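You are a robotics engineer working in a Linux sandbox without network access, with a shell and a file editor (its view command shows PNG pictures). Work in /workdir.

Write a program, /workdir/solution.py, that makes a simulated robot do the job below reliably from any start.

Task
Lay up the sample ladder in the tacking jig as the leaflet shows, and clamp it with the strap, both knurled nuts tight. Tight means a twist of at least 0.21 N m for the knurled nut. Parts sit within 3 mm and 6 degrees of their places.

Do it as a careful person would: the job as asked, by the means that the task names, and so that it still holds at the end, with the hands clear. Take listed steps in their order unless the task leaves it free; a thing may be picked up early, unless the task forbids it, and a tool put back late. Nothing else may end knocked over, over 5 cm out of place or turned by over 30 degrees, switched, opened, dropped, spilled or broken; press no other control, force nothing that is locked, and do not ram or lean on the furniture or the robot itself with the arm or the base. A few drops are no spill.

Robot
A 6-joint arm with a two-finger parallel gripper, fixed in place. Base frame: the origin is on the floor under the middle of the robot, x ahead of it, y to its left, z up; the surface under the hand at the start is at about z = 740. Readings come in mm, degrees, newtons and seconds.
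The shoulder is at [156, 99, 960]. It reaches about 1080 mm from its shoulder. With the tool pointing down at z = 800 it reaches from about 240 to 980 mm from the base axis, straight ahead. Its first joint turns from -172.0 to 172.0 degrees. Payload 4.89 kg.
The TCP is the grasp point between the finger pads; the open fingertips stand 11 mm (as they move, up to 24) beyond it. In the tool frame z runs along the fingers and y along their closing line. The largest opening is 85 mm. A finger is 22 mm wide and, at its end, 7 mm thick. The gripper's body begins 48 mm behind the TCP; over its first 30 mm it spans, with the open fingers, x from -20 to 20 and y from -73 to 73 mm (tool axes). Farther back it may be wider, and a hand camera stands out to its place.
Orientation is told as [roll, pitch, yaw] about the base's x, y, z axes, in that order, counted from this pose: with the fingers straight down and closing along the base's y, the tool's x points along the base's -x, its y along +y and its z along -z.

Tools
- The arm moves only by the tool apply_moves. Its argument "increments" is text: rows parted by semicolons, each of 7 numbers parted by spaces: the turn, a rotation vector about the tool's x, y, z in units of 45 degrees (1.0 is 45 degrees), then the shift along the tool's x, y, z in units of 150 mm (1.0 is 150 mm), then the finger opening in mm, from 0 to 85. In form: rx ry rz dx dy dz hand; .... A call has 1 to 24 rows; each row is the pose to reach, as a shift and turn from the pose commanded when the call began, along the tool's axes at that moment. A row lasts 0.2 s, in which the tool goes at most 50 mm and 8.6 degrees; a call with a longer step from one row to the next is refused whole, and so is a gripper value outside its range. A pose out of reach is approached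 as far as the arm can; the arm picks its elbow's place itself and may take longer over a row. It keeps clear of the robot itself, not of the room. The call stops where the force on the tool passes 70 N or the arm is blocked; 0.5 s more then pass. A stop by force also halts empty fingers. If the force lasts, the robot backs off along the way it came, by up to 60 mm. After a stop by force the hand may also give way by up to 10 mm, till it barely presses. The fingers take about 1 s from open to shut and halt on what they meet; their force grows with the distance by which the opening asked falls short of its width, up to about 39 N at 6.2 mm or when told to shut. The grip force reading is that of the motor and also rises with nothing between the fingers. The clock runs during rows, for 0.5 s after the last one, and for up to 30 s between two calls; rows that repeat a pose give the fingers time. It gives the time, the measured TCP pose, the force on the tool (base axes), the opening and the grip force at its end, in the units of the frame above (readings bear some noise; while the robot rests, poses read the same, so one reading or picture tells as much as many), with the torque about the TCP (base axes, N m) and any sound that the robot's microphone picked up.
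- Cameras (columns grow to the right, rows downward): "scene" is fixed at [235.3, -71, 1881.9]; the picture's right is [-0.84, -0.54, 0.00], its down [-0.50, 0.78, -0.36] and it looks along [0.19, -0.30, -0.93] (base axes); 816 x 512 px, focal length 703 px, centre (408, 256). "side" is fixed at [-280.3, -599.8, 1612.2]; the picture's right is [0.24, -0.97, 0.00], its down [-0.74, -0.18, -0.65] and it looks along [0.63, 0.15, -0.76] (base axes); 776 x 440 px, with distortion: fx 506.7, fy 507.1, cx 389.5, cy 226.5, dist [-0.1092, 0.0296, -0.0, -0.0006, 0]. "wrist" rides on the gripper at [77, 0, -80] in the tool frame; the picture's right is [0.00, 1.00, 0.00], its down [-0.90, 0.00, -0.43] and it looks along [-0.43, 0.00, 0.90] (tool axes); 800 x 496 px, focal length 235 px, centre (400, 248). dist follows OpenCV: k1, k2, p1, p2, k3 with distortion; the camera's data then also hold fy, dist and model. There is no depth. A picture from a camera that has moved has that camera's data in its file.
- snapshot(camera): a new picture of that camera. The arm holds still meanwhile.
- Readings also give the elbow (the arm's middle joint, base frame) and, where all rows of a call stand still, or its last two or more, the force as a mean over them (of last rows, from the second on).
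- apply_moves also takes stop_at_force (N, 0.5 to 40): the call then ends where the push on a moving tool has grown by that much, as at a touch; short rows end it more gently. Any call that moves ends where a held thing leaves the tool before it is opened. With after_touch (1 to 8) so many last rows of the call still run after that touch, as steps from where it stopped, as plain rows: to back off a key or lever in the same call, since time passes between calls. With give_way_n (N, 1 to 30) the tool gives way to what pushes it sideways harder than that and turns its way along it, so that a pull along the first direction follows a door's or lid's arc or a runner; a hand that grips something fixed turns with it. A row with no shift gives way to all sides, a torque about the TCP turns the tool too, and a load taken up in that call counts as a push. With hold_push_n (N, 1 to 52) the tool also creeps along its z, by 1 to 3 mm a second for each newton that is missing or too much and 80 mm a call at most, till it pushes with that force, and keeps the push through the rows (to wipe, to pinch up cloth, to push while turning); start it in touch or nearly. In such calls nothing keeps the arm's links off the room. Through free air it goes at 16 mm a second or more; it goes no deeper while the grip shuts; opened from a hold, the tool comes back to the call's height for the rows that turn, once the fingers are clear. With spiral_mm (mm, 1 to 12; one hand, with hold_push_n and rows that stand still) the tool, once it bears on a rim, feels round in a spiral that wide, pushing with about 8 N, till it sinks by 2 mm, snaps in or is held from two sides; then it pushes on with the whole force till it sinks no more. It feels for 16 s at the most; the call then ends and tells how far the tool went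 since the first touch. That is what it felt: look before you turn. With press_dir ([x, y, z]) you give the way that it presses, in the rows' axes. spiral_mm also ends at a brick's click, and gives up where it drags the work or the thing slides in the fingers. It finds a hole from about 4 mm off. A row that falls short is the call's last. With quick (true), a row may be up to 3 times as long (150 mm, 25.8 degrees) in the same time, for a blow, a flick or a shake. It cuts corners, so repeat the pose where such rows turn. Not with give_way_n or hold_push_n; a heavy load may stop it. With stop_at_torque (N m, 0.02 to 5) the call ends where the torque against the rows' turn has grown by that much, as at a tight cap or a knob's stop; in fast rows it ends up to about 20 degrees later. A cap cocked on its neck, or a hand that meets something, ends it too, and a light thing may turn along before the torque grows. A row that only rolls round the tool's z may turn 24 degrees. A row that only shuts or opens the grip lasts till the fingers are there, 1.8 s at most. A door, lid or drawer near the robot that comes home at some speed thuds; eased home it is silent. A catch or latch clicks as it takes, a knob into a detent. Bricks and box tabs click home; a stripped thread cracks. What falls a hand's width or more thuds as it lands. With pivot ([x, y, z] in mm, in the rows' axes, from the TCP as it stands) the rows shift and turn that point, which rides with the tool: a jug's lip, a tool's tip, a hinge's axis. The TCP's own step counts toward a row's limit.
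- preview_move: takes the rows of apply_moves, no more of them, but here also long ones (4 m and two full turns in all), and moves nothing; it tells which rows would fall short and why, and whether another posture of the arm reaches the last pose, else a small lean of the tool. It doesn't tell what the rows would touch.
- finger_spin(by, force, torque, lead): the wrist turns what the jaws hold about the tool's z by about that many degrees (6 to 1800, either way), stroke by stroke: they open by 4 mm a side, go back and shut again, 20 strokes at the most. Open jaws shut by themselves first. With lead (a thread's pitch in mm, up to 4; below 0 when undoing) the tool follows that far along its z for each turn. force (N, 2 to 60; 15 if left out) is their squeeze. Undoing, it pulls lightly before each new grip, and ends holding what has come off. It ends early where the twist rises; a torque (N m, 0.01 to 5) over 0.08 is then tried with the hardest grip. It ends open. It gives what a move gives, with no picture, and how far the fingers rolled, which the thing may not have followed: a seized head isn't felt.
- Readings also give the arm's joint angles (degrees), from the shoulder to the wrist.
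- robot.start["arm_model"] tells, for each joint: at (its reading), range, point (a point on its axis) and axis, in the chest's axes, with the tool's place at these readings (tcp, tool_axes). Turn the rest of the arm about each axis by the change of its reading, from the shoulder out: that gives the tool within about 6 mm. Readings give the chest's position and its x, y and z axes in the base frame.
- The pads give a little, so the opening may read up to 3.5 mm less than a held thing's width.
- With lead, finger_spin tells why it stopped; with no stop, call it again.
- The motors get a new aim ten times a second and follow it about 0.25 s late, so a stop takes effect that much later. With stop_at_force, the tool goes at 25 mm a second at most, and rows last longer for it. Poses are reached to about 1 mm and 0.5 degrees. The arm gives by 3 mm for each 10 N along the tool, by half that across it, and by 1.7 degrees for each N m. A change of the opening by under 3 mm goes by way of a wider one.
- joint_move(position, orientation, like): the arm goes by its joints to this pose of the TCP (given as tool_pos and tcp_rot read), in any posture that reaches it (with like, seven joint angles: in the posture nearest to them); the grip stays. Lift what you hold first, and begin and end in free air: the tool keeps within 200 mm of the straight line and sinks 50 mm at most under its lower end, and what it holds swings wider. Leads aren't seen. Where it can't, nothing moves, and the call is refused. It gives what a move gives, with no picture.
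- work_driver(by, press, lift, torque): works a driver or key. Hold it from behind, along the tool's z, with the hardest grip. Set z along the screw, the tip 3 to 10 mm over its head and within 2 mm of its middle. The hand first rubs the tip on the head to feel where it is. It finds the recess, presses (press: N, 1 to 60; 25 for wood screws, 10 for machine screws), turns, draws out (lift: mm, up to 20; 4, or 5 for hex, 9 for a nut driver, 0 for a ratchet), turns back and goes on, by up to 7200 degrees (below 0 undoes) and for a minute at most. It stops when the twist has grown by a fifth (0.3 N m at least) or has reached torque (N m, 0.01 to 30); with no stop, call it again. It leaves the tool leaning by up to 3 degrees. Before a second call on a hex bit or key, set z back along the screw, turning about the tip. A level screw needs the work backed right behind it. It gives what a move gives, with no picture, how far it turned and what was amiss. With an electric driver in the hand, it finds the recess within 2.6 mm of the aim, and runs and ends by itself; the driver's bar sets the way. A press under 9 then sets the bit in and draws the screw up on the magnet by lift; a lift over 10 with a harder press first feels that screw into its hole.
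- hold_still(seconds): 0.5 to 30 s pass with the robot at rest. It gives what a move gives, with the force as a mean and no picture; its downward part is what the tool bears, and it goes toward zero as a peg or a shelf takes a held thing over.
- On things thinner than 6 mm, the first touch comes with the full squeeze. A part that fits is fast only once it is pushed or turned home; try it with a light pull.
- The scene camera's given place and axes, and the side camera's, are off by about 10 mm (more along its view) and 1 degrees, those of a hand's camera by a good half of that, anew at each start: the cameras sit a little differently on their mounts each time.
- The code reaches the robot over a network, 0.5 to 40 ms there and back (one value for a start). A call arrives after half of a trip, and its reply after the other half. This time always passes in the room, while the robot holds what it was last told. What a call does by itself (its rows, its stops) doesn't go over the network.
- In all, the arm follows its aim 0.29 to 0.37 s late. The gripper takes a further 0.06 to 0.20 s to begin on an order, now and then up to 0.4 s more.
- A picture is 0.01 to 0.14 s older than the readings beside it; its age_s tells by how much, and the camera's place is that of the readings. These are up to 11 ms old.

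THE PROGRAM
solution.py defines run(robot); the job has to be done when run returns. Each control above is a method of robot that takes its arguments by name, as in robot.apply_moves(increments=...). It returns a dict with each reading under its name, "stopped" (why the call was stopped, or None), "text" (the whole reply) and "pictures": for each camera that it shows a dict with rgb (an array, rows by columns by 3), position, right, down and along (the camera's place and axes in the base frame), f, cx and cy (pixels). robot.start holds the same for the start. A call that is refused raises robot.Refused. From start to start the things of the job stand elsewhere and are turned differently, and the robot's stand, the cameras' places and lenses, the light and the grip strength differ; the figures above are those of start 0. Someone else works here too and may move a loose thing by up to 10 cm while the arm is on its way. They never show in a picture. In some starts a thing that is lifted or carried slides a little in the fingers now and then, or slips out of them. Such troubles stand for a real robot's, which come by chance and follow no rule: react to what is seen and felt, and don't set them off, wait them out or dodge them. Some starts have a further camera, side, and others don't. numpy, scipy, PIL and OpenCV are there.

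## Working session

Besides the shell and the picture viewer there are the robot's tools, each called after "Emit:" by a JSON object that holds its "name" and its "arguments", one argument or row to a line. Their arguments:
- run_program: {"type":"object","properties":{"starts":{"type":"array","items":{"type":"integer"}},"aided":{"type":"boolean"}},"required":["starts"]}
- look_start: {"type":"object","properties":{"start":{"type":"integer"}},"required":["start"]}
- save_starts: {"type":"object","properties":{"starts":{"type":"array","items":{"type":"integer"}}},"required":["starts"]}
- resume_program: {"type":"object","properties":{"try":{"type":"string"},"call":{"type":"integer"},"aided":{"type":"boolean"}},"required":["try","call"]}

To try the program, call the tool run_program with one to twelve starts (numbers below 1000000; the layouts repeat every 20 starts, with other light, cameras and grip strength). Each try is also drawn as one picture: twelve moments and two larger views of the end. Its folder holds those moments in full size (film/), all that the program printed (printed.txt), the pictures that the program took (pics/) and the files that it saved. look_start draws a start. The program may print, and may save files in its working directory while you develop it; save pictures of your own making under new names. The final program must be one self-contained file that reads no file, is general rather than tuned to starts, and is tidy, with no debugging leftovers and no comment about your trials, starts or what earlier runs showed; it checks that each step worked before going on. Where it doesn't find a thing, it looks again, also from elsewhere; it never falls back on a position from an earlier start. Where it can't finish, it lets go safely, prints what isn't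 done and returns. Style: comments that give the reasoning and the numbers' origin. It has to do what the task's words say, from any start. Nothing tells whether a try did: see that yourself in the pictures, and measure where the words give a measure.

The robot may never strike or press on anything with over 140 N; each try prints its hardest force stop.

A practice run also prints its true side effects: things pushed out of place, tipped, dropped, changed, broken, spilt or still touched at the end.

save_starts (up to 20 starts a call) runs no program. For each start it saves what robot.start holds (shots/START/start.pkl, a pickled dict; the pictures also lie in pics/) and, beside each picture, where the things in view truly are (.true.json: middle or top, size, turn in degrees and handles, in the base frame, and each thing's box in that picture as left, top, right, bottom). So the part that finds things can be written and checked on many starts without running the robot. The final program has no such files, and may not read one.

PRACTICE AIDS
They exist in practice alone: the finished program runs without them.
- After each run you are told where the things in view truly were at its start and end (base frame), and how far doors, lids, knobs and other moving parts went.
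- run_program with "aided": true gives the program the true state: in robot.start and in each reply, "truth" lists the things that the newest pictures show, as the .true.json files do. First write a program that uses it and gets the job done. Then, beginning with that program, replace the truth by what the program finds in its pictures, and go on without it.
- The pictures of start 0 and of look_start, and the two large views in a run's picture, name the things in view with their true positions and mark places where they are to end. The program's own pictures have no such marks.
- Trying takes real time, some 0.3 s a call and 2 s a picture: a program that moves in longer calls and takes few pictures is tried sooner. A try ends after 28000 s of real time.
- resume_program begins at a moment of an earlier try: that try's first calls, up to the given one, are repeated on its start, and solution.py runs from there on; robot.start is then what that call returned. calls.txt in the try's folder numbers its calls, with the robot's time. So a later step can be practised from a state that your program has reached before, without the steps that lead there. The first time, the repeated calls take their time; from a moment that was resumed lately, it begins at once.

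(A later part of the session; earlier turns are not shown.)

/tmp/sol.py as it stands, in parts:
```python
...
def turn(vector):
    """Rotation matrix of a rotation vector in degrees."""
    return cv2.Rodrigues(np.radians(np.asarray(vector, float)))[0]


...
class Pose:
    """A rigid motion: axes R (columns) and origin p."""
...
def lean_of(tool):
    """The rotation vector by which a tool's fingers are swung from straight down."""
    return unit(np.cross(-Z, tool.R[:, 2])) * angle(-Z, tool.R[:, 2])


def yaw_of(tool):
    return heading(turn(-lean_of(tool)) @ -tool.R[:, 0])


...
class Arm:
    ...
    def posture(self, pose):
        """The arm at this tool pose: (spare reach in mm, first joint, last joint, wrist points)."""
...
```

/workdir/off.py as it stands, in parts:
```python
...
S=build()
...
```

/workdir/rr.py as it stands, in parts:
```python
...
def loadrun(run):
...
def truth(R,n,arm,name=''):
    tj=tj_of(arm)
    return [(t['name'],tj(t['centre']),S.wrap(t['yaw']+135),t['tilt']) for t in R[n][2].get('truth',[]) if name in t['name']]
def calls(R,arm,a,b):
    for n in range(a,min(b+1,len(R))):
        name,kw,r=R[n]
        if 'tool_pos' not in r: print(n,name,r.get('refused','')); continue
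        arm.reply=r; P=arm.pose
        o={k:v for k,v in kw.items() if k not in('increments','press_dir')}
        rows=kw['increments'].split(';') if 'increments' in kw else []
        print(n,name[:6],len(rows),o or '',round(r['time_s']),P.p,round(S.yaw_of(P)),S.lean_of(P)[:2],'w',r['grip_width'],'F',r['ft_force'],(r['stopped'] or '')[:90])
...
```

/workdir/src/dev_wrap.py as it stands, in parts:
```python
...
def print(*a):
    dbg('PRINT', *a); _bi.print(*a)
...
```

```bash
cd /workdir && cat src/g_job.py src/dev_wrap.py
```

```text
# -------------------------------------------------------------------- the job

SEARCH_ORDER = (PIN, NUT, STRAP, THICK, THIN, LONG, SHORT, WASHER)  # the plainest to see come first
IN_PLACE = 2.8  # mm; the task allows 3
PITCH = 1.25  # of the studs' M8 thread
# In N m. The task asks for 0.21, and a reading may be 0.06 too high; a weak grip slips at about 0.3.
TORQUE, PROOF = 0.33, 0.27


def lying_on(part, above, others):
    """Those of the others that reach over a part's footprint, at least so far above its middle."""
    core = part.pose(part.kind.core)
    found = []
    for other in others:
        apart = other.pose(other.kind.skin)[:, None] - core
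        near = length(apart[..., :2]) < (part.kind.width / 2 if part.kind.is_long else 4)
        if other is not part and (near & (apart[..., 2] > above)).any():
            found.append(other)
    return found


class Lookout:
    """Keeps the map of the bench up to date, and moves the hand safely over it."""

    def __init__(self, robot):
        self.robot, self.arm = robot, Arm(robot)
        self.mount, self.tint = MOUNT, (0, 0)
        self.ground, self.leaflet = Relief(WOOD + FITTINGS + WALL + [PLATE]), []
        self.parts = []
        self.random = np.random.default_rng(0)

    def scene(self, without=None):
        return Scene(self.ground, self.leaflet, [part for part in self.parts if part is not without])

    def occupant(self, place):
        kind, pose = place
        for part in self.parts:
            # A nut has its place once it is on the thread; clamp() runs it down.
            rise = np.clip(part.pose.p[2] - pose.p[2], 0, 5) * (kind is NUT)
            if part.kind is kind and part.offset(pose.shifted(rise * Z)) < IN_PLACE:
                return part
        return None

    def laid(self):
        return list(filter(None, map(self.occupant, PLACES)))

    def loose(self):
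        laid = self.laid()
        return [part for part in self.parts if part not in laid]

    def picture(self):
        view = View(self.robot.snapshot(camera="wrist")["pictures"]["wrist"], self.arm)
        view.bench_tint = self.tint
        return view.place(self.arm.base, self.mount)

    def pictures(self, poses):
        """A picture from each of the tool poses, or from as near to it as is safe."""
        planner, views = Planner(self.arm, self.scene()), []
        for pose in poses:
            way = planner.way(self.arm.within_reach(pose), 44, 25)
            if self.arm.opening < 85:  # the fingers open only when they are up
                self.arm.go(way.pop(0))
                self.arm.opening = 85
                way += way[-1:] * max(0, 5 - len(way))
            self.arm.move(*way, way[-1])  # the repeated pose lets the arm come to rest
            views.append(self.picture())
        return views

    def find_jig(self):
        """Finds the teal plate, and makes it the work frame."""
        arm = self.arm
        guess = teal_patch(View(self.robot.snapshot(camera="scene")["pictures"]["scene"]), 752)
        spots = [guess[0]] if guess else []
        spots += [(turn(Z * (heading(arm.pose.p) + swing)) @ (600 * X))[:2] for swing in (0, 35, -35, 70, -70)]
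        arm.go(arm.aim.at_height(1060))  # 320 mm over the bench clears the leaflet
        for _ in range(12):
            if not spots:
                break
            spot = spots.pop(0)
            arm.go(arm.within_reach(hand(*spot, 1060, heading(spot))))
            patch = teal_patch(self.picture(), 752)
            if patch and np.allclose(patch[1], np.ptp(PLATE, axis=0)[1::-1], rtol=0.13):
                middle, _, yaw = patch
                yaw += 180 * (abs(wrap(yaw + 90 - heading(middle))) > 90)
                return arm.reframe(flat(*middle, 740, yaw).inverse())
            if patch and length(patch[0] - spot) > 30:
                spots.insert(0, patch[0])
        raise GiveUp("the jig was not found")

    def calibrate(self, views, searches):
        base, self.mount, doubt = calibrate(views, self.arm.base, self.mount, searches)
        self.arm.reframe(base)
        dbg('calibrated', doubt, base.inverse().p, heading(base.R[0]), self.mount.p)
        return doubt

    def get_to_know_bench(self):
        """Calibrates the hand camera on the jig's rings, then finds the leaflet and the parts."""
        self.find_jig()
        self.arm.go(hand(0, 0, 320, 90))
        views = self.pictures([hand(0, 50, 170, 90)])
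        self.calibrate(views, (20, 6))
        # Different yaws show the camera's offset across the tool, leans its offset along it.
        for up in (0, 25, -20):
            views += self.pictures([hand(x, y, z + up, yaw, lean) for x, y, z, yaw, lean in (
                (170, 20, 110, 90, 0), (90, 0, 130, 180, 0), (-150, 0, 130, 180, 0), (0, 60, 150, 90, -25),
                (0, -20, 150, 90, 20), (150, 0, 130, 0, 0), (-90, 0, 130, 0, 0), (-170, 20, 110, 90, 0))])
            if self.calibrate(views, (30, 10, 4, 2)) < 0.4:
                break
        else:
            raise GiveUp("the jig's place could not be measured")
        self.tint = bench_tint(views)
        for view in views:
            view.bench_tint = self.tint
        for scatter in (0, 20, 20):
            views += self.pictures(self.overview(scatter)[:12])
            if leaflet := find_leaflet(views, self.scene(), self.random):
                break
        else:
            raise GiveUp("the leaflet, which the hand has to keep clear of, was not found")
        dbg('leaflet', leaflet.pose.p, heading(leaflet.pose.R[:, 0]))
        self.leaflet = leaflet.pieces
        self.ground = Relief([leaflet.pose(piece) for piece in LEAFLET_STEPS], self.ground)
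        self.update(views + self.pictures(self.overview(0)[12:]), BENCH_X, BENCH_Y)

    def overview(self, scatter):
        """Poses that see each spot of the bench from several sides; the first twelve stay clear of its back."""
        spots = [(-270, -10), (-450, -100), (-470, 170), (-270, 150), (-90, 170), (-90, -90), (90, -60), (280, -120),
                 (450, -40), (340, 40), (90, 160), (270, 170),
                 (480, 180), (520, 370), (340, 340), (-440, 340)]
        return [hand(*(spot + self.random.uniform(-scatter, scatter, 2)), 160, 90) for spot in spots]

    def missing(self, kind):
        return sum(k is kind for k, _ in PLACES) - sum(part.kind is kind for part in self.parts)

    def confirm(self, part, views):
        """Measures a part anew. If the pictures show that it isn't there, it is struck off the map."""
        pose, agreement = measure(part, views, self.scene(part))
        dbg('confirm', part.kind.name, part.pose.p, pose.p, turn_vector(pose.R @ part.pose.R.T), agreement)
        if agreement is None:
            return False
        if agreement > 0.5:
            part.pose = pose
        else:
            self.parts.remove(part)
        return agreement > 0.5

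    def update(self, views, x_range, y_range):
        """Brings the map of a patch of the bench into line with these pictures."""
        def in_patch(pose):
            return x_range[0] < pose.p[0] < x_range[1] and y_range[0] < pose.p[1] < y_range[1]

        hints = [place for place in PLACES if not self.occupant(place)]
        for part in sorted(self.parts, key=lambda part: -part.pose.p[2]):
            # What bears a laid part is mostly hidden, and can't have moved without it.
            laid = self.laid()
            if in_patch(part.pose) and not (part in laid and lying_on(part, 3, laid[laid.index(part):])):
                pose, agreement = fit(part, views, self.scene(part), (4, 2.5), np.eye(6)[:3] * 0.15)
                dbg('  check', part.kind.name, part.pose.p, pose.p, agreement)
                if agreement is not None and (agreement < 0.5 or part.offset(pose) > 2):
                    dbg('gone', part.kind.name, part.pose.p, pose.p, agreement)
                    self.parts.remove(part)
                    hints.append((part.kind, part.pose))
        for _ in range(2):  # a part that lies on another is only believed once that is known
            count = len(self.parts)
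            for kind in filter(self.missing, SEARCH_ORDER):
                found = search(kind, self.missing(kind), views, self.scene(), x_range, y_range, self.random,
                               [pose for k, pose in hints if k is kind and in_patch(pose)])
                self.parts += found
                dbg('found', kind.name, [part.pose.p for part in found], 'missing', self.missing(kind))
            if len(self.parts) == count:
                break

    def inspect_jig(self):
        poses = [hand(x, y, 135, 90) for x, y in ((-210, 90), (-130, 10), (0, 90), (130, 10), (210, 90))]
        self.update(self.pictures(poses), (-240, 240), (-125, 125))

    def look_round(self, spot, reach):
        """Looks at what lies within reach mm of a spot, from five sides."""
        first = self.random.uniform(0, 360)
        poses = [hand(*(spot + turn(Z * (first + 72 * i)) @ X * 0.4 * reach + 50 * Y)[:2], 135, 90) for i in range(5)]
        ranges = (np.clip([c - reach, c + reach], *limits) for c, limits in zip(spot, (BENCH_X, BENCH_Y)))
        self.update(self.pictures(poses), *ranges)

    def look_everywhere(self):
        self.update(self.pictures(self.overview(35)), BENCH_X, BENCH_Y)

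    def close_views(self, part, yaw):
        """Pictures from both sides of a part; of a long one, from over each end."""
        ahead, side = turn(Z * yaw).T[:2]
        if part.kind.half > 100:
            ends = [part.pose(part.kind.spine(s * part.kind.half).p) for s in (-1, 1)]
            ends.sort(key=lambda end: length(end - self.arm.pose.p))
            spots = [ends[0] - 50 * side, ends[0] + 50 * side, ends[1] + 50 * side, ends[1] - 50 * side]
            spots = [spot + 65 * ahead for spot in spots]
        else:
            spots = [part.pose.p + 45 * ahead + s * 55 * side for s in (-1, 1)]
            spots.sort(key=lambda spot: length(spot - self.arm.pose.p))
        return self.pictures([hand(*spot + 65 * Z, yaw) for spot in spots])


class Job(Lookout):
    def __init__(self, robot):
        super().__init__(robot)
        self.held = None  # the part in the hand
        self.hold = None  # the tool's pose in its frame
        self.tight = False

    # ---- picking up

    def reach_down(self, part, goal, opening):
        """Brings the fingers down to a part. A last picture from just over it shows whether it still lies there."""
        arm, scene = self.arm, self.scene(part)
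        planner = Planner(arm, self.scene())
        arm.opening = opening
        way = planner.way(goal.shifted(30 * Z), 44, 14)
        arm.go(*way, *way[-1:] * max(1, 7 - len(way)))
        pose, agreement = fit(part, [self.picture()], scene, (6, 4, 2.5), np.diag([2, 2, 0.05, 0.05, 0.05, 1.0]))
        dbg('last look', pose.p - part.pose.p, agreement)
        if agreement is not None and (agreement < 0.4 or length(pose.p - part.pose.p) > 3):
            raise Setback("it has moved")
        arm.settle(way[-1])
        near = goal.shifted(Z * (part.pose(part.kind.skin)[:, 2].max() - goal(Z * 24)[2] + 6))
        # A washer is so thin that the fingertips feel for the surface beside it.
        on_flat = part.kind is WASHER and planner.relief.gaps(goal(corners([0], (-15, 15), [24]))).min() < 2.5
        met = (near.p[2] < arm.aim.p[2] - 15 and arm.touch(near, 10, step=12)
               or arm.touch(goal.shifted(-3 * Z * on_flat), 3 if on_flat else 7, step=2 if on_flat else 5))
        if met and arm.pose.p[2] > goal.p[2] + 2:
            part.snags.append(goal)
            raise Setback("the fingers came down on something")
        if met:
            arm.go(arm.aim.shifted(0.5 * Z))

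    def pick(self, part, plan):
        arm, goal = self.arm, part.pose * plan.grasp.hold
        self.reach_down(part, goal, plan.opening)
        arm.fingers(0)
        dbg('gripped', arm.width, (goal.inverse() * arm.pose).p, turn_vector(goal.R.T @ arm.pose.R))
        if not -4 < arm.width - plan.grasp.width < 3.5:
            part.snags.append(goal)
            raise Setback("the fingers did not close on it")
        # The pads centre and square the part; only the misses along them remain.
        miss = goal.inverse() * arm.pose
        if arm.touch(arm.aim.shifted(12 * Z), 18, step=5):  # the strap, the heaviest, weighs 8 N
            raise Setback("it is caught")
        self.held, self.hold = part, plan.grasp.hold * Pose(miss.p * [1, 0, 1], turn(turn_vector(miss.R) * Y))
        self.parts.remove(part)

    def slide(self, part):
        """Drags or pushes a part that can't be lifted where it lies away from what hems it in."""
        plan = Planner(self.arm, self.scene(part)).slide(part)
        if not plan:
            raise Setback("there is no room to grip it")
        tool, opening, shift = plan
        dbg('slide', part.kind.name, part.pose.p, tool.p, yaw_of(tool), opening, shift)
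        self.reach_down(part, tool, opening)
        self.arm.fingers(0)
        if self.arm.touch(self.arm.aim.shifted(shift), 15, step=5):
            part.snags.append(tool)
        self.arm.fingers(opening)
        self.free_hand()
        part.pose = part.pose.shifted(shift)
        self.look_round(part.pose.p, 170 + part.kind.half)

    def in_hand(self):
        self.held.pose = self.arm.pose * self.hold.inverse()
        return self.held

    def carry(self, target):
        """Takes the held part to over the target: low and slowly, so that it falls softly if it slips."""
        kind, goal = self.held.kind, target * self.hold
        load = [self.hold.local(kind.skin)]
        way = Planner(self.arm, self.scene()).way(goal, 22, 22, load, shy=not kind.is_long)
        self.arm.go(*way, step=24)
        self.arm.settle(way[-1])

    def check_hold(self):
        """Measures how far a small part has slid down between the pads, and swung about the closing line."""
        view, part, scene = self.picture(), self.in_hand(), self.scene()
        along, closing, _ = self.arm.pose.R.T
        freedom = np.array([[*3 * Z, 0, 0, 0], [*0.2 * along, 0, 0, 0], [*0.3 * closing, 0, 0, 0],
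                            [0, 0, 0, *closing * (1 if part.kind is PIN else 0.1)]])
        best = None, 0.45
        for slide in range(0, 17, 4):
            pose, agreement = fit(Part(part.kind, part.pose.shifted(-slide * Z)), [view], scene, freedom=freedom)
            if (agreement or 0) > best[1] + 0.05:
                best = pose, agreement
            dbg('  in hand', slide, (pose.p - part.pose.p) @ self.arm.pose.R, turn_vector(pose.R @ part.pose.R.T) @ self.arm.pose.R, agreement)
        if best[0] and part.offset(best[0]) > 2.5:  # less than that is within the picture's error
            self.hold = best[0].inverse() * self.arm.pose

    # ---- putting down

    def lower(self, target, force, shift=(0, 0, 0)):
        """Lowers the held part onto the target till it touches; returns how high over it that was."""
        arm, goal = self.arm, (target * self.hold).shifted(shift)
        arm.settle(goal.at_height(arm.aim.p[2]))
        dbg('over', arm.pose.p - goal.p, turn_vector(arm.pose.R @ goal.R.T))
        arm.touch(goal.shifted(-4 * Z), force, step=2.5)
        dbg('lowered', self.in_hand().pose.p - target.p, arm.reply['ft_force'], arm.reply['moment'], arm.width)
        return self.in_hand().pose.p[2] - target.p[2]

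    def plug_in(self, target):
        """Puts the held pin into its bush, or the washer or nut onto its stud."""
        arm, kind = self.arm, self.held.kind
        # A nut is home on the thread's start, a washer where the fingertips meet the strap.
        # A miss leaves a pin or a washer 11 mm high. With a nut it doesn't show, so that is always felt for.
        home = {PIN: 4.5, WASHER: 7, NUT: 10}[kind]
        for spiral in (4, 6):
            self.check_hold()
            if self.lower(target, 3) < home and kind is not NUT:
                return
            arm.press_down(8, spiral)
            dbg('spiral', self.in_hand().pose.p - target.p, arm.reply['stopped'])
            if self.in_hand().pose.p[2] - target.p[2] < home and arm.width > 3:
                return
            arm.go(arm.aim.shifted(16 * Z), step=5)
        raise Setback("it did not go into its place")

    def lay_in(self, target):
        """Lays the held bar between its stops, or the strap over its studs.

        If it touches early it has caught on something, or has slid in the fingers. It is
        tried a little to either side and left where it went deepest; pictures then tell.
        """
        heights, start = {}, self.arm.aim.p[2]
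        for shift in (0, 2, -2):
            heights[shift] = self.lower(target, 2.5, shift * target.R[:, 0])
            if heights[shift] < max(3.5, heights[0] - 4):
                return
            self.arm.go(self.arm.aim.at_height(start), step=8)
        self.lower(target, 2.5, min(heights, key=lambda shift: heights[shift] + abs(shift)) * target.R[:, 0])

    def let_go(self, opening):
        part = self.in_hand()
        self.arm.fingers(opening)
        self.held = None
        self.parts.append(part)
        self.arm.go(self.arm.aim.shifted(-self.arm.aim.R[:, 2] * 22), step=11)

    def put_aside(self, target, opening):
        self.carry(target)
        self.lower(target, 2.5)
        self.let_go(opening)

    def plan_aside(self, part, place, planner):
        """A plan to lay the part on a free spot; its cost includes taking it on from there to its place."""
        kind = part.kind
        on_end, level = turn(-90 * Y), np.eye(3)
        for stance in {PIN: (on_end, level), NUT: (level, on_end)}.get(kind, [level]):
            # A nut that is upside down is turned over in two steps, by way of its rim.
            goes_on = place and not (kind is NUT and stance is on_end)
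            tried = []
            for pose, cost in planner.resting_places(part, stance):
                if any(Part(kind, pose).offset(other) < 40 for other in tried):
                    continue
                tried.append(pose)
                plan = planner.transfer(part, [(pose, cost)], makeshift=True)
                onward = plan and goes_on and planner.transfer(Part(kind, pose), [(place, 0)])
                if onward or plan and not goes_on:
                    plan.cost += onward.cost if onward else 0
                    return plan
                if len(tried) > 12:
                    break
        return None

    def plan_for(self, part, place):
        """(plan, whether it ends at the place); without a place, the part is only to be moved aside."""
        planner = Planner(self.arm, self.scene(part))
        # A nut that leans on something would go on askew, so it is first stood on the bench.
        askew = part.kind is NUT and abs(planner.relief.gaps(part.pose(circle(6, -10)))).max() > 1.5
        plan = place and not askew and planner.transfer(part, [(place, 0)])
        direct = True
        if not plan or plan.cost > 7:
            aside = self.plan_aside(part, place, planner)
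            if aside and not (plan and plan.cost < aside.cost + 2):
                plan, direct = aside, False
        plan and dbg('plan', part.kind.name, part.pose.p, direct, plan.cost, plan.grasp.family, plan.opening, plan.release, plan.target.p,
            [(round(yaw_of(P * plan.grasp.hold)), round(angle((P * plan.grasp.hold).R[:, 2], -Z))) for P in (part.pose, plan.target)])
        return plan, direct

    def move_part(self, part, place):
        """Looks at a part closely, takes it to the place or aside, and looks how it lies there."""
        plan, _ = self.plan_for(part, place)
        if not self.confirm(part, self.close_views(part, yaw_of(part.pose * plan.grasp.hold) if plan else 90)):
            raise Setback("it is not where it was")
        if part not in self.loose():
            return
        plan, direct = self.plan_for(part, place)
        if not plan:
            return self.slide(part)
        self.pick(part, plan)
        if direct:
            self.carry(plan.target)
            (self.lay_in if part.kind.is_long else self.plug_in)(plan.target)
            if part.kind is NUT:  # two turns put it safely on the thread, still well above the washer
                self.arm.spin(by=720, lead=PITCH, torque=TORQUE)
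            self.let_go(plan.release)
            part.pose = plan.target.at_height(part.pose.p[2]) if part.kind is NUT else plan.target
        else:
            self.put_aside(plan.target, plan.release)
        if not self.confirm(part, self.close_views(part, yaw_of(plan.target * plan.grasp.hold))):
            raise Setback("it did not stay where it was put")

    def free_hand(self):
        """Lays a held part on the nearest free spot, and lifts the hand clear."""
        arm = self.arm
        if self.held and arm.width > 3:
            part = self.in_hand()
            with contextlib.suppress(Setback):
                arm.go(arm.aim.shifted(10 * Z), step=5)
                for pose, _ in Planner(arm, self.scene()).resting_places(part, part.pose.R):
                    if Planner(arm, self.scene()).room((pose * self.hold).shifted(3 * Z), part.kind.width, Planner.ROOMS[:1]):
                        self.put_aside(pose, arm.width + 10)
                        break
            if self.held and arm.width > 3:
                arm.move(arm.aim.at_height(10), step=4, stop_at_force=3)
        if arm.opening == 0 and arm.width > 3:
            arm.fingers(arm.width + 8)
        self.held = None
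        arm.move(arm.within_reach(arm.aim.at_height(max(arm.aim.p[2], 115))), step=15)

    def next_part(self, place):
        """The part to be moved so that a place gets filled, and whether it goes there rather than aside."""
        kind, pose = place
        loose = self.loose()
        movable = [part for part in loose if part.failures < 3]
        in_the_way = lying_on(Part(kind, pose), -9, movable)
        if kind not in (PIN, THICK, THIN):  # whatever has strayed into the jig would be caged from here on
            in_the_way += [part for part in movable if (abs(part.pose.p) < PLATE.max(0))[:2].all()]
        part = min(in_the_way or [part for part in loose if part.kind is kind],
                   key=lambda part: length(part.pose.p - pose.p) + 1000 * part.failures)
        while on_top := [other for other in lying_on(part, 3, movable) if other.pose.p[2] > part.pose.p[2] - 3]:
            movable = [other for other in movable if other is not part]
            part = on_top[0]
        return part, part.kind is kind and all(other is part for other in in_the_way)

    def fill(self, place):
        """Takes a step toward getting a part into one place, coping with what goes wrong on the way."""
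        kind, pose = place
        if not any(part.kind is kind for part in self.loose()):
            return self.look_everywhere()
        part, goes_there = self.next_part(place)
        try:
            self.move_part(part, pose if goes_there else None)
        except Setback as trouble:
            print(f"Setback with a {part.kind.name}: {trouble}")
            part.failures += 1
            if self.held:
                self.in_hand()
            self.free_hand()
            self.look_round(part.pose.p, 170 + part.kind.half)

    def lay_up(self, places):
        """Always works on the first place, in the leaflet's order, that is not filled."""
        attempts = collections.Counter()
        while empty := [place for place in places if not self.occupant(place)]:
            attempts[empty[0]] += 1
            if attempts[empty[0]] > 14:
                raise GiveUp(f"no {empty[0][0].name} could be brought to its place")
            dbg('==== place', PLACES.index(empty[0]), empty[0][0].name, 'attempt', attempts[empty[0]], 't', self.arm.reply['time_s'])
            self.fill(empty[0])

    def run_down(self, place):
        """Turns the nut at this place farther down; true if it is now tight on its washer."""
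        arm, nut, seat = self.arm, self.occupant(place), place[1]
        arm.opening = 44
        over = hand(*seat.p[:2], 115, 90)
        arm.go(*Planner(arm, self.scene()).way(over, 44, 10), over)
        nut.pose, agreement = fit(Part(NUT, seat.at_height(nut.pose.p[2])), [self.picture()], self.scene(nut),
                                  (8, 4, 2.5), np.eye(6)[2:3] * 3)
        gap = nut.pose.p[2] - seat.p[2]
        dbg('nut', seat.p[0], gap, agreement)
        if (agreement or 0) < 0.4:
            raise Setback("the nut is not on its stud")
        grip = over.at_height(nut.pose.p[2] + fingertip(NUT.width) - 5)
        arm.settle(over)
        if arm.touch(grip, 10, step=5):
            raise Setback("the fingers came down on something")
        arm.spin(by=int(max(180, (gap - 0.8) / PITCH * 360)), lead=PITCH, torque=TORQUE, force=30)
        nut.pose = seat.shifted(Z * max(0, gap + arm.pose.p[2] - grip.p[2]))
        tight = gap < 2 and arm.withstands(PROOF)
        arm.go(arm.aim.at_height(115), step=15)
        return tight

    def clamp(self):
        """Runs both nuts down by turns, as one alone would lever the strap's other end up."""
        proofs = dict.fromkeys(PLACES[:-3:-1], 0)
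        for place in itertools.islice(itertools.cycle(proofs), 30):
            self.lay_up(PLACES)
            try:
                proofs[place] += self.run_down(place)
            except Setback as trouble:
                print(f"Setback with a {NUT.name}: {trouble}")
                proofs[place] = 0
                self.free_hand()
                self.look_round(place[1].p, 180)
            if min(proofs.values()) >= 2:  # so each was tried again once the other was tight
                self.tight = True
                return

    def work(self):
        self.get_to_know_bench()
        self.lay_up(PLACES[:-5])
        self.inspect_jig()  # before the strap covers it all
        self.clamp()
        self.inspect_jig()

    def report(self):
        undone = [f"a {place[0].name} is not in its place" for place in PLACES if not self.occupant(place)]
        undone += ["the nuts are not tight"] * (not self.tight)
        print("Not done: " + "; ".join(dict.fromkeys(undone)) if undone else "The ladder is laid up and clamped.")


def run(robot):
    job = Job(robot)
    try:
        job.work()
    except (GiveUp, Setback) as trouble:
        print(f"Stopped: {trouble}")
        with contextlib.suppress(Setback):
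            job.free_hand()
    job.report()


# ---- development wrapper (not part of the final program)
import pickle as _pk, time as _tm, traceback as _tb, builtins as _bi
class _Rec:
    def __init__(s, robot):
        s._r = robot; s.start = robot.start; s.Refused = robot.Refused; s.n = 0
        s.f = open('rec.pkl', 'wb'); s.put('start', {}, robot.start)
    def put(s, name, kw, r):
        r = dict(r); r['pictures'] = {k: {a: b for a, b in c.items() if a != 'rgb'} for k, c in r.get('pictures', {}).items()}
        _pk.dump((name, kw, r), s.f); s.f.flush()
    def __getattr__(s, name):
        def f(**kw):
            s.n += 1
            try: r = getattr(s._r, name)(**kw)
            except s.Refused as e:
                s.put(name, kw, {'refused': str(e)}); raise
            s.put(name, kw, r); return r
        return f
_run = run
_REC = None; _LOG = None
def dbg(*a):
    global _LOG
    if _LOG is None: _LOG = open('log.txt', 'w')
    with np.printoptions(suppress=True, precision=1, linewidth=200):
        _bi.print(_REC.n if _REC else 0, *[round(float(x), 2) if isinstance(x, (float, np.floating)) else x for x in a], file=_LOG, flush=True)
def print(*a):
    dbg('PRINT', *a); _bi.print(*a)
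def run(robot):
    global _REC
    _REC = _Rec(robot); t = _tm.time(); c = _tm.process_time()
    try: _run(_REC)
    except Exception:
        dbg(_tb.format_exc()); raise
    finally: dbg('real', _tm.time() - t, 'cpu', _tm.process_time() - c, 'MB', __import__('resource').getrusage(0).ru_maxrss // 1024)
```

```bash
cd /workdir && cat rr.py ev.py mkx.py ed.py && ls runs | tail -12
```

```text
"""Replay helpers for whole runs: views placed with the run's own calibration."""
from off import *
def loadrun(run):
    views,R,arm=raw_views(run); cf=f'/workdir/runs/{run}/cal.pkl'
    b,m,tint=pickle.load(open(cf,'rb')) if os.path.exists(cf) else (None,None,None)
    if b is None:
        tj=true_jig(R); k=[i for i,v in enumerate(views) if v.n<=22][-9:]
        vs=[views[i] for i in k]
        b,m,g=S.calibrate(vs,tj,S.MOUNT,(14,4,2)); tint=S.bench_tint(vs)
        b,m=[(x.p,x.R) for x in (b,m)]
        pickle.dump((b,m,tint),open(cf,'wb'))
    b,m=S.Pose(*b),S.Pose(*m)
    for v in views: v.place(b,m); v.bench_tint=tint
    arm.reframe(b)
    return {v.n:v for v in views},R,arm
def tj_of(arm):
    g=arm.base.inverse().p[:2]; F=S.turn(S.Z*-135)[:2,:2]; k=np.round((g-[484.4,-370.9])@F/50)
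    return S.flat(*(np.array([484.4,-370.9])+F@k*50),740,-135).inverse()
def truth(R,n,arm,name=''):
    tj=tj_of(arm)
    return [(t['name'],tj(t['centre']),S.wrap(t['yaw']+135),t['tilt']) for t in R[n][2].get('truth',[]) if name in t['name']]
def calls(R,arm,a,b):
    for n in range(a,min(b+1,len(R))):
        name,kw,r=R[n]
        if 'tool_pos' not in r: print(n,name,r.get('refused','')); continue
        arm.reply=r; P=arm.pose
        o={k:v for k,v in kw.items() if k not in('increments','press_dir')}
        rows=kw['increments'].split(';') if 'increments' in kw else []
        print(n,name[:6],len(rows),o or '',round(r['time_s']),P.p,round(S.yaw_of(P)),S.lean_of(P)[:2],'w',r['grip_width'],'F',r['ft_force'],(r['stopped'] or '')[:90])
def crop(v,p,half=(100,70),Z=2):
    c=np.round(v.project(np.asarray(p,float))).astype(int); o=c-half
    return cv2.warpAffine(v.rgb,np.array([[Z,0,-Z*o[0]],[0,Z,-Z*o[1]]],float),(int(2*half[0]*Z),int(2*half[1]*Z)),flags=cv2.INTER_CUBIC)
"""Final errors of aided runs from the truth in their last pictures."""
from rr import *
import re
KEY={'stop pin':S.PIN,'thick':S.THICK,'thin':S.THIN,'short':S.SHORT,'long':S.LONG,'strap':S.STRAP,'washer':S.WASHER,'nut':S.NUT}
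def jig(run):
    l=[l for l in open(f'runs/{run}/log.txt') if 'calibrated' in l][-1]
    g=np.array([float(x) for x in re.findall(r'\[([^\]]*)\]',l)[0].split()])[:2]
    F=S.turn(S.Z*-135)[:2,:2]; k=np.round((g-[484.4,-370.9])@F/50); o=np.array([484.4,-370.9])+F@k*50
    return S.flat(*o,740,-135).inverse(),(g-o)@F
def errors(tj,things):
    out={}
    for name,c in things:
        k=[v for a,v in KEY.items() if a in name]
        if not k: continue
        k=k[0]; mid=(k.skin.min(0)+k.skin.max(0))/2; p=tj(c)
        i,P=min([(i,P) for i,(kk,P) in enumerate(S.PLACES) if kk is k],key=lambda e:S.length(e[1](mid)-p))
        e=(p-P(mid))@(P.R if k.is_long else np.eye(3))
        if i not in out or S.length(e)<S.length(out[i]): out[i]=e
    return dict(sorted(out.items()))
if __name__=='__main__':
  for run in sys.argv[1:]:
    R=recs(run); tj,d=jig(run)
    T=[(t['name'],t['centre']) for _,_,r in R[-12:] for t in r.get('truth',[])]
    E=errors(tj,T)
    print(run,'cal',d,'along',' '.join('%d:%.1f'%(i,e[0]) for i,e in E.items() if 4<=i<=14),'| max across %.1f z %.1f all %.1f'%(max(abs(e[1]) for e in E.values()),max(abs(e[2]) for e in E.values()),max(S.length(e) for e in E.values())), open(f'runs/{run}/log.txt').readlines()[-1].strip())
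"""Builds a dev solution.py for resume_program: python3 mkx.py RUN script.py  (script defines exp(job))."""
import sys,re
from rr import *
run,script=sys.argv[1:3]
if not os.path.exists(f'runs/{run}/cal.pkl'): loadrun(run)
b,m,tint=pickle.load(open(f'runs/{run}/cal.pkl','rb')); R=recs(run)
l=[l for l in open(f'runs/{run}/log.txt') if ' leaflet ' in l][0]
lf=[float(x) for x in re.sub(r'[\[\]]',' ',l).split()[2:]]
model=json.loads(json.dumps(R[0][2]['arm_model'],default=lambda a:a.tolist()))
src=''.join(open(f).read() for f in sorted(glob.glob('src/[a-z]_*.py')))
src+='\n'+open(script).read()+f'''
def run(robot):
    robot.start = dict(robot.start, arm_model={model})
    job = Job(robot)
    job.arm.reframe(Pose({b[0].tolist()}, {b[1].tolist()})); job.mount = Pose({m[0].tolist()}, {m[1].tolist()}); job.tint = {tint}
    leaflet = Part(LEAFLET, flat(*{lf})); job.leaflet = leaflet.pieces
    job.ground = Relief([leaflet.pose(piece) for piece in LEAFLET_STEPS], job.ground)
    np.set_printoptions(suppress=True, precision=1)
    exp(job)
'''+open('src/dev_wrap.py').read()
open('solution.py','w').write(src)
def rep(f,*pairs):
    p='/workdir/src/'+f; s=open(p).read()
    for a,b in zip(pairs[::2],pairs[1::2]):
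        assert s.count(a)==1,(f,s.count(a),a)
        s=s.replace(a,b)
    open(p,'w').write(s)
def between(f,a,b,new):
    """Replaces from the start of a up to the start of b."""
    p='/workdir/src/'+f; s=open(p).read()
    assert s.count(a)==1,(f,s.count(a),a)
    i=s.index(a); j=s.index(b,i+1) if b else len(s)
    open(p,'w').write(s[:i]+new+s[j:])
009_start6
009_start8
010_start6
011_start6
012_start6
013_start3
014_start3
015_start3
016_start17
016_start19
016_start5
016_start6
```

```bash
cd /workdir && grep -n -E "^(17[0-9]|18[0-9]|19[0-9]|20[0-9]|21[0-9]|22[0-9]|23[0-5]) " runs/016_start17/log.txt | grep -v check | head -50; cat > t30.py <<'E'
from rr import *
V,R,arm=loadrun('016_start17')
np.set_printoptions(suppress=True,precision=1,linewidth=200)
calls(R,arm,183,188); calls(R,arm,204,208);calls(R,arm,225,230)
for n in (185,206,227):
    arm.reply=R[n-1][2]; P=arm.pose
    print(n,R[n][2]['text'][:600])
    for row in R[n][1]['increments'].split(';'):
        v=np.array([float(x) for x in row.split()]); Q=P*S.Pose(v[3:6]*150,S.turn(v[:3]*45))
        sp,sw,ro,j=arm.posture(Q)
        print('   ',Q.p,round(S.yaw_of(Q)),S.lean_of(Q),v[6],round(sp),j.ravel())
E
python3 t30.py
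```

```text
150:176 confirm thick curved bar [ 0. 64. 31.] [ 0.6 64.6 29.6] [ 0.  0. -0.] 0.94
151:176 ==== place 5 thin curved bar attempt 1 t 270.5
152:176 plan thin curved bar [-215.   -31.1   19. ] False 20.23 ((0, -8, 0, 315), 0, 2) 30 24 [-300.  -12.   24.] [(116, 7), (120, 45)]
153:184 confirm thin curved bar [-215.   -31.1   19. ] [-215.7  -31.8   19. ] [ 0.2 -0.5 -0.1] 0.92
154:184 plan thin curved bar [-215.7  -31.8   19. ] False 20.34 ((0, -8, 0, 315), 0, 2) 30 24 [-300.  -12.   24.] [(115, 8), (120, 45)]
155:185 PRINT Setback with a thin curved bar: stopped in row 8: the force on the tool passed its limit at 71 N (the readings are from after the stop); the commanded pose is now the measured one
161:197 ==== place 5 thin curved bar attempt 2 t 302.4
162:197 plan thin curved bar [-215.7  -31.8   19. ] False 20.34 ((0, -8, 0, 315), 0, 2) 30 24 [-300.  -12.   24.] [(115, 8), (120, 45)]
163:205 confirm thin curved bar [-215.7  -31.8   19. ] [-215.6  -31.8   18.6] [-0.1  0.7  0. ] 0.92
164:205 plan thin curved bar [-215.6  -31.8   18.6] False 20.2 ((0, -8, 0, 315), 0, 2) 30 24 [-300.  -12.   24.] [(115, 7), (120, 45)]
165:206 PRINT Setback with a thin curved bar: stopped in row 8: the force on the tool passed its limit at 70 N (the readings are from after the stop); the commanded pose is now the measured one
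171:218 ==== place 5 thin curved bar attempt 3 t 330.9
172:218 plan thin curved bar [-215.6  -31.8   18.6] False 20.2 ((0, -8, 0, 315), 0, 2) 30 24 [-300.  -12.   24.] [(115, 7), (120, 45)]
173:226 confirm thin curved bar [-215.6  -31.8   18.6] [-215.6  -32.    19. ] [-0.2  0.2 -0.1] 0.95
174:226 plan thin curved bar [-215.6  -32.    19. ] False 20.15 ((0, -8, 0, 315), 0, 2) 30 24 [-300.  -12.   24.] [(115, 7), (120, 45)]
175:228 last look [-0.9 -1.2 -0. ] 0.52
176:232 gripped 12.3 [-0.7  0.3  0.4] [-0.  0.  0.]
183 apply_ 5  284 [-257.7  208.5   72.2] 116 [-0.   0.1] w 85.2 F [-0.3, -0.9, 0.1] 
184 snapshot 
185 apply_ 8  290 [-221.7    2.2   83.6] 117 [ 5.5 -5. ] w 32.5 F [4.7, -3.3, -2.1] stopped in row 8: the force on the tool passed its limit at 71 N (the readings are from af
186 apply_ 3  292 [-222.4    4.6  114.7] 116 [ 4.9 -5.2] w 30.4 F [0.6, -0.2, -0.2] 
187 apply_ 1  293 [-223.5    4.4  117. ] 116 [ 4.9 -5.2] w 30.4 F [-0.2, 0.2, 0.6] 
188 apply_ 6  295 [-83.1 -11.  136.1] 90 [-0.  -0.1] w 84.9 F [-1.0, 0.0, 0.2] 
204 apply_ 5  314 [-258.6  206.8   70.3] 115 [ 0. -0.] w 84.9 F [-0.7, 0.3, -0.4] 
205 snapshot 
206 apply_ 8  319 [-220.1    4.4   82.5] 116 [ 2.4 -5.2] w 30.3 F [1.9, -1.4, -1.4] stopped in row 8: the force on the tool passed its limit at 70 N (the readings are from af
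207 apply_ 3  321 [-220.3    4.6  115.9] 115 [ 2.2 -5.4] w 30.3 F [0.4, 0.5, -0.4] 
208 apply_ 1  321 [-220.3    4.6  115.6] 115 [ 2.1 -5.4] w 30.3 F [0.1, 0.2, -0.3] 
225 apply_ 5  342 [-115.5 -100.9   81.8] 115 [-0.1  0.2] w 85.1 F [0.2, -0.1, 0.4] 
226 snapshot 
227 apply_ 7  348 [-214.3  -40.2   83.6] 115 [ 2.  -6.5] w 30.9 F [0.4, 0.4, -0.4] 
228 snapshot 
229 apply_ 1  349 [-214.3  -40.2   83.7] 115 [ 2.  -6.5] w 30.9 F [1.4, -0.5, -0.2] 
230 apply_ 3 {'stop_at_force': 10} 351 [-215.5  -39.9   55.2] 115 [ 2.  -6.5] w 30.9 F [0.2, 0.0, -0.4] Traceback (most recent call last):
  File "/workdir/t30.py", line 6, in <module>
    arm.reply=R[n-1][2]; P=arm.pose
                           ^^^^^^^^
  File "/tmp/sol.py", line 358, in pose
    return self.base * self.in_base
                       ^^^^^^^^^^^^
  File "/tmp/sol.py", line 353, in in_base
    R = Rotation.from_euler("xyz", self.reply["tcp_rot"], degrees=True).as_matrix()
                                   ~~~~~~~~~~^^^^^^^^^^^
KeyError: 'tcp_rot'
```

```bash
cd /workdir && sed -i 's/R\[n-1\]\[2\]/R[n-2][2]/; /^calls/d' t30.py && cat >> t30.py <<'E'
for n in (184,205,226): print(n,[(a,b,round(c),d) for a,b,c,d in truth(R,n,arm) if 'pin' in a or 'strap' in a or 'thi' in a])
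cv2.imwrite('/tmp/a.png',np.vstack([V[228].rgb,V[226].rgb])[...,::-1])
E
python3 t30.py; grep -n leaflet runs/016_start17/log.txt
```

```text
185 time_s: 290.4
tool_pos: [713.4, -145.1, 823.6]
tcp_rot: [-6.9, -2.7, -18.3]
ft_force: [4.7, -3.3, -2.1]
moment: [0.01, -0.09, 0.17]
grip_width: 32.5
gripper_force: 0.9
joint angles: [-21.6, 35.2, 0.0, 94.2, 132.5, 96.7, -3.3]
elbow: [287.8, -83.5, 1305.8]
joints allow a turn about the tool's z of: [170.0, -170.0]
chest position: [0.3, -0.1, 960.1]
chest axes: [[1.0, 0.0, -0.0001], [0.0, 1.0, 0.0001], [0.0001, -0.0001, 1.0]]
stops so far: 1, the hardest at 71 N
stopped in row 8: the force on the tool passed its limit at 71 N (the readings are from after the stop); the commanded pose is now the 
    [-257.7  208.5   72.2] 116 [-0.   0.1  0. ] 30.0 55 [-257.3  208.7  314.3 -226.   113.7  314.3  -98.7  155.6  314.3]
    [-242.6  169.1   72.2] 116 [ 0.3 -1.1  0. ] 30.0 64 [-247.5  167.7  314.3 -215.8   72.8  314.4  -88.6  115.3  314.4]
    [-235.2  127.8   72.3] 116 [ 0.7 -2.4  0. ] 30.0 63 [-245.3  124.7  314.2 -212.2   30.4  314.3  -85.7   74.7  314.3]
    [-230.    86.    80.1] 115 [ 1.1 -3.6  0. ] 30.0 61 [-245.3   81.3  321.7 -210.4  -12.4  322.1  -84.8   34.4  322.1]
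    [-224.8   44.2   82.6] 115 [ 1.5 -4.9  0. ] 30.0 60 [-245.3   37.8  323.7 -208.3  -55.1  324.4  -83.8   -5.6  324.4]
    [-219.6    2.3   84.5] 115 [ 1.9 -6.1  0. ] 30.0 59 [-245.3   -5.7  325.1 -206.1  -97.7  326.2  -82.8  -45.1  326.2]
    [-214.4  -39.5   84.6] 115 [ 2.3 -7.3  0. ] 30.0 57 [-245.3  -49.1  324.5 -203.6 -140.   326.2  -81.8  -84.1  326.2]
    [-214.4  -39.5   84.6] 115 [ 2.3 -7.3  0. ] 30.0 57 [-245.3  -49.1  324.5 -203.6 -140.   326.2  -81.8  -84.1  326.2]
206 time_s: 319.4
tool_pos: [713.8, -147.8, 822.5]
tcp_rot: [-5.7, 0.1, -19.5]
ft_force: [1.9, -1.4, -1.4]
moment: [0.04, -0.06, 0.05]
grip_width: 30.3
gripper_force: 0.1
joint angles: [-22.2, 36.2, 0.0, 91.6, 127.9, 95.7, -2.7]
elbow: [295.2, -88.7, 1305.5]
joints allow a turn about the tool's z of: [170.0, -170.0]
chest position: [0.2, 0.0, 960.1]
chest axes: [[1.0, 0.0001, -0.0001], [-0.0001, 1.0, 0.0], [0.0001, 0.0, 1.0]]
stops so far: 2, the hardest at 71 N
stopped in row 8: the force on the tool passed its limit at 70 N (the readings are from after the stop); the commanded pose is now the me
    [-258.6  206.8   70.3] 115 [ 0. -0.  0.] 30.0 57 [-258.6  206.8  312.4 -227.1  111.9  312.4  -99.8  154.1  312.4]
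    [-243.   167.7   70.3] 115 [ 0.4 -1.1  0. ] 30.0 64 [-247.7  166.1  312.4 -216.    71.3  312.4  -88.9  113.9  312.4]
    [-235.6  126.6   70.4] 115 [ 0.8 -2.2  0. ] 30.0 63 [-245.1  123.4  312.3 -212.    29.   312.3  -85.5   73.4  312.3]
    [-230.5   84.8   79.1] 115 [ 1.1 -3.4  0. ] 30.0 61 [-244.7   80.   320.8 -209.8  -13.7  321.   -84.2   33.1  321. ]
    [-225.3   43.1   79.1] 115 [ 1.5 -4.5  0. ] 30.0 60 [-244.3   36.7  320.4 -207.4  -56.2  320.8  -82.8   -6.8  320.8]
    [-220.1    1.4   83.4] 115 [ 1.9 -5.6  0. ] 30.0 59 [-243.8   -6.6  324.2 -204.7  -98.7  325.   -81.3  -46.3  325. ]
    [-214.9  -40.4   83.4] 115 [ 2.3 -6.7  0. ] 30.0 58 [-243.3  -49.9  323.6 -201.8 -140.9  324.9  -79.9  -85.3  324.9]
    [-214.9  -40.4   83.4] 115 [ 2.3 -6.7  0. ] 30.0 58 [-243.3  -49.9  323.6 -201.8 -140.9  324.9  -79.9  -85.3  324.9]
227 time_s: 348.0
tool_pos: [678.2, -120.3, 823.6]
tcp_rot: [-6.7, 1.0, -19.7]
ft_force: [0.4, 0.4, -0.4]
mean force: [0.49, 0.07, 0.17]
moment: [-0.03, 0.02, -0.02]
grip_width: 30.9
gripper_force: 0.0
joint angles: [-20.7, 32.1, 0.0, 98.3, 129.6, 96.8, -0.9]
elbow: [273.0, -72.7, 1322.0]
joints allow a turn about the tool's z of: [170.0, -170.0]
chest position: [0.2, 0.0, 960.1]
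chest axes: [[1.0, 0.0, 0.0], [0.0, 1.0, 0.0], [0.0, 0.0, 1.0]]
stops so far: 2, the hardest at 71 N
    [-115.5 -100.9   81.8] 115 [-0.1  0.2  0. ] 30.0 65 [-114.8 -100.6  323.9  -90.7 -197.6  324.    39.4 -165.4  324. ]
    [-148.6  -80.7   78.3] 115 [ 0.6 -2.   0. ] 30.0 63 [-157.1  -83.2  320.3 -126.5 -178.4  320.4    1.1 -137.4  320.4]
    [-181.6  -60.4   83.6] 115 [ 1.3 -4.2  0. ] 30.0 61 [-199.4  -65.8  325.  -163.1 -159.   325.6  -38.2 -110.4  325.6]
    [-214.6  -40.1   83.7] 115 [ 2.  -6.4  0. ] 30.0 58 [-241.7  -48.4  324.1 -200.5 -139.5  325.6  -78.4  -84.3  325.6]
    [-214.6  -40.1   83.7] 115 [ 2.  -6.4  0. ] 30.0 58 [-241.7  -48.4  324.1 -200.5 -139.5  325.6  -78.4  -84.3  325.6]
    [-214.6  -40.1   83.7] 115 [ 2.  -6.4  0. ] 30.0 58 [-241.7  -48.4  324.1 -200.5 -139.5  325.6  -78.4  -84.3  325.6]
    [-214.6  -40.1   83.7] 115 [ 2.  -6.4  0. ] 30.0 58 [-241.7  -48.4  324.1 -200.5 -139.5  325.6  -78.4  -84.3  325.6]
184 [('thick curved bar', array([ 0.7, 55.6, 31. ]), 0, 0), ('thin curved bar', array([-210.1,  -29.2,   15. ]), 115, 37), ('stop pin', array([-179.7,  -52.5,   36. ]), 32, 0), ('stop pin', array([-196.6,   45. ,   36. ]), 102, 0), ('stop pin', array([178.8, -53.2,  36. ]), 130, 0), ('stop pin', array([197.2,  45.7,  36. ]), -154, 0), ('hold-down strap', array([-403.8,   40.1,   23. ]), 90, 0)]
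205 [('thick curved bar', array([ 0.7, 55.6, 31. ]), 0, 0), ('thin curved bar', array([-210.1,  -29.2,   15. ]), 115, 37), ('stop pin', array([-179.7,  -52.5,   36. ]), 32, 0), ('stop pin', array([-197.3,   45.7,   36. ]), 102, 0), ('stop pin', array([178.8, -53.2,  36. ]), 130, 0), ('stop pin', array([197.2,  45.7,  36. ]), -154, 0), ('hold-down strap', array([-403.8,   40.1,   23. ]), 90, 0)]
226 [('thick curved bar', array([ 0.7, 55.6, 31. ]), 0, 0), ('thin curved bar', array([-210.1,  -29.2,   15. ]), 115, 37), ('stop pin', array([-179.7,  -52.5,   36. ]), 32, 0), ('stop pin', array([-197.3,   45.7,   36. ]), 101, 0), ('stop pin', array([178.8, -53.2,  36. ]), 130, 0), ('stop pin', array([197.2,  45.7,  36. ]), -154, 0), ('hold-down strap', array([-403.8,   40.1,   23. ]), 90, 0)]
3:47 leaflet [-76.2 240.3   0. ] 3.03
```

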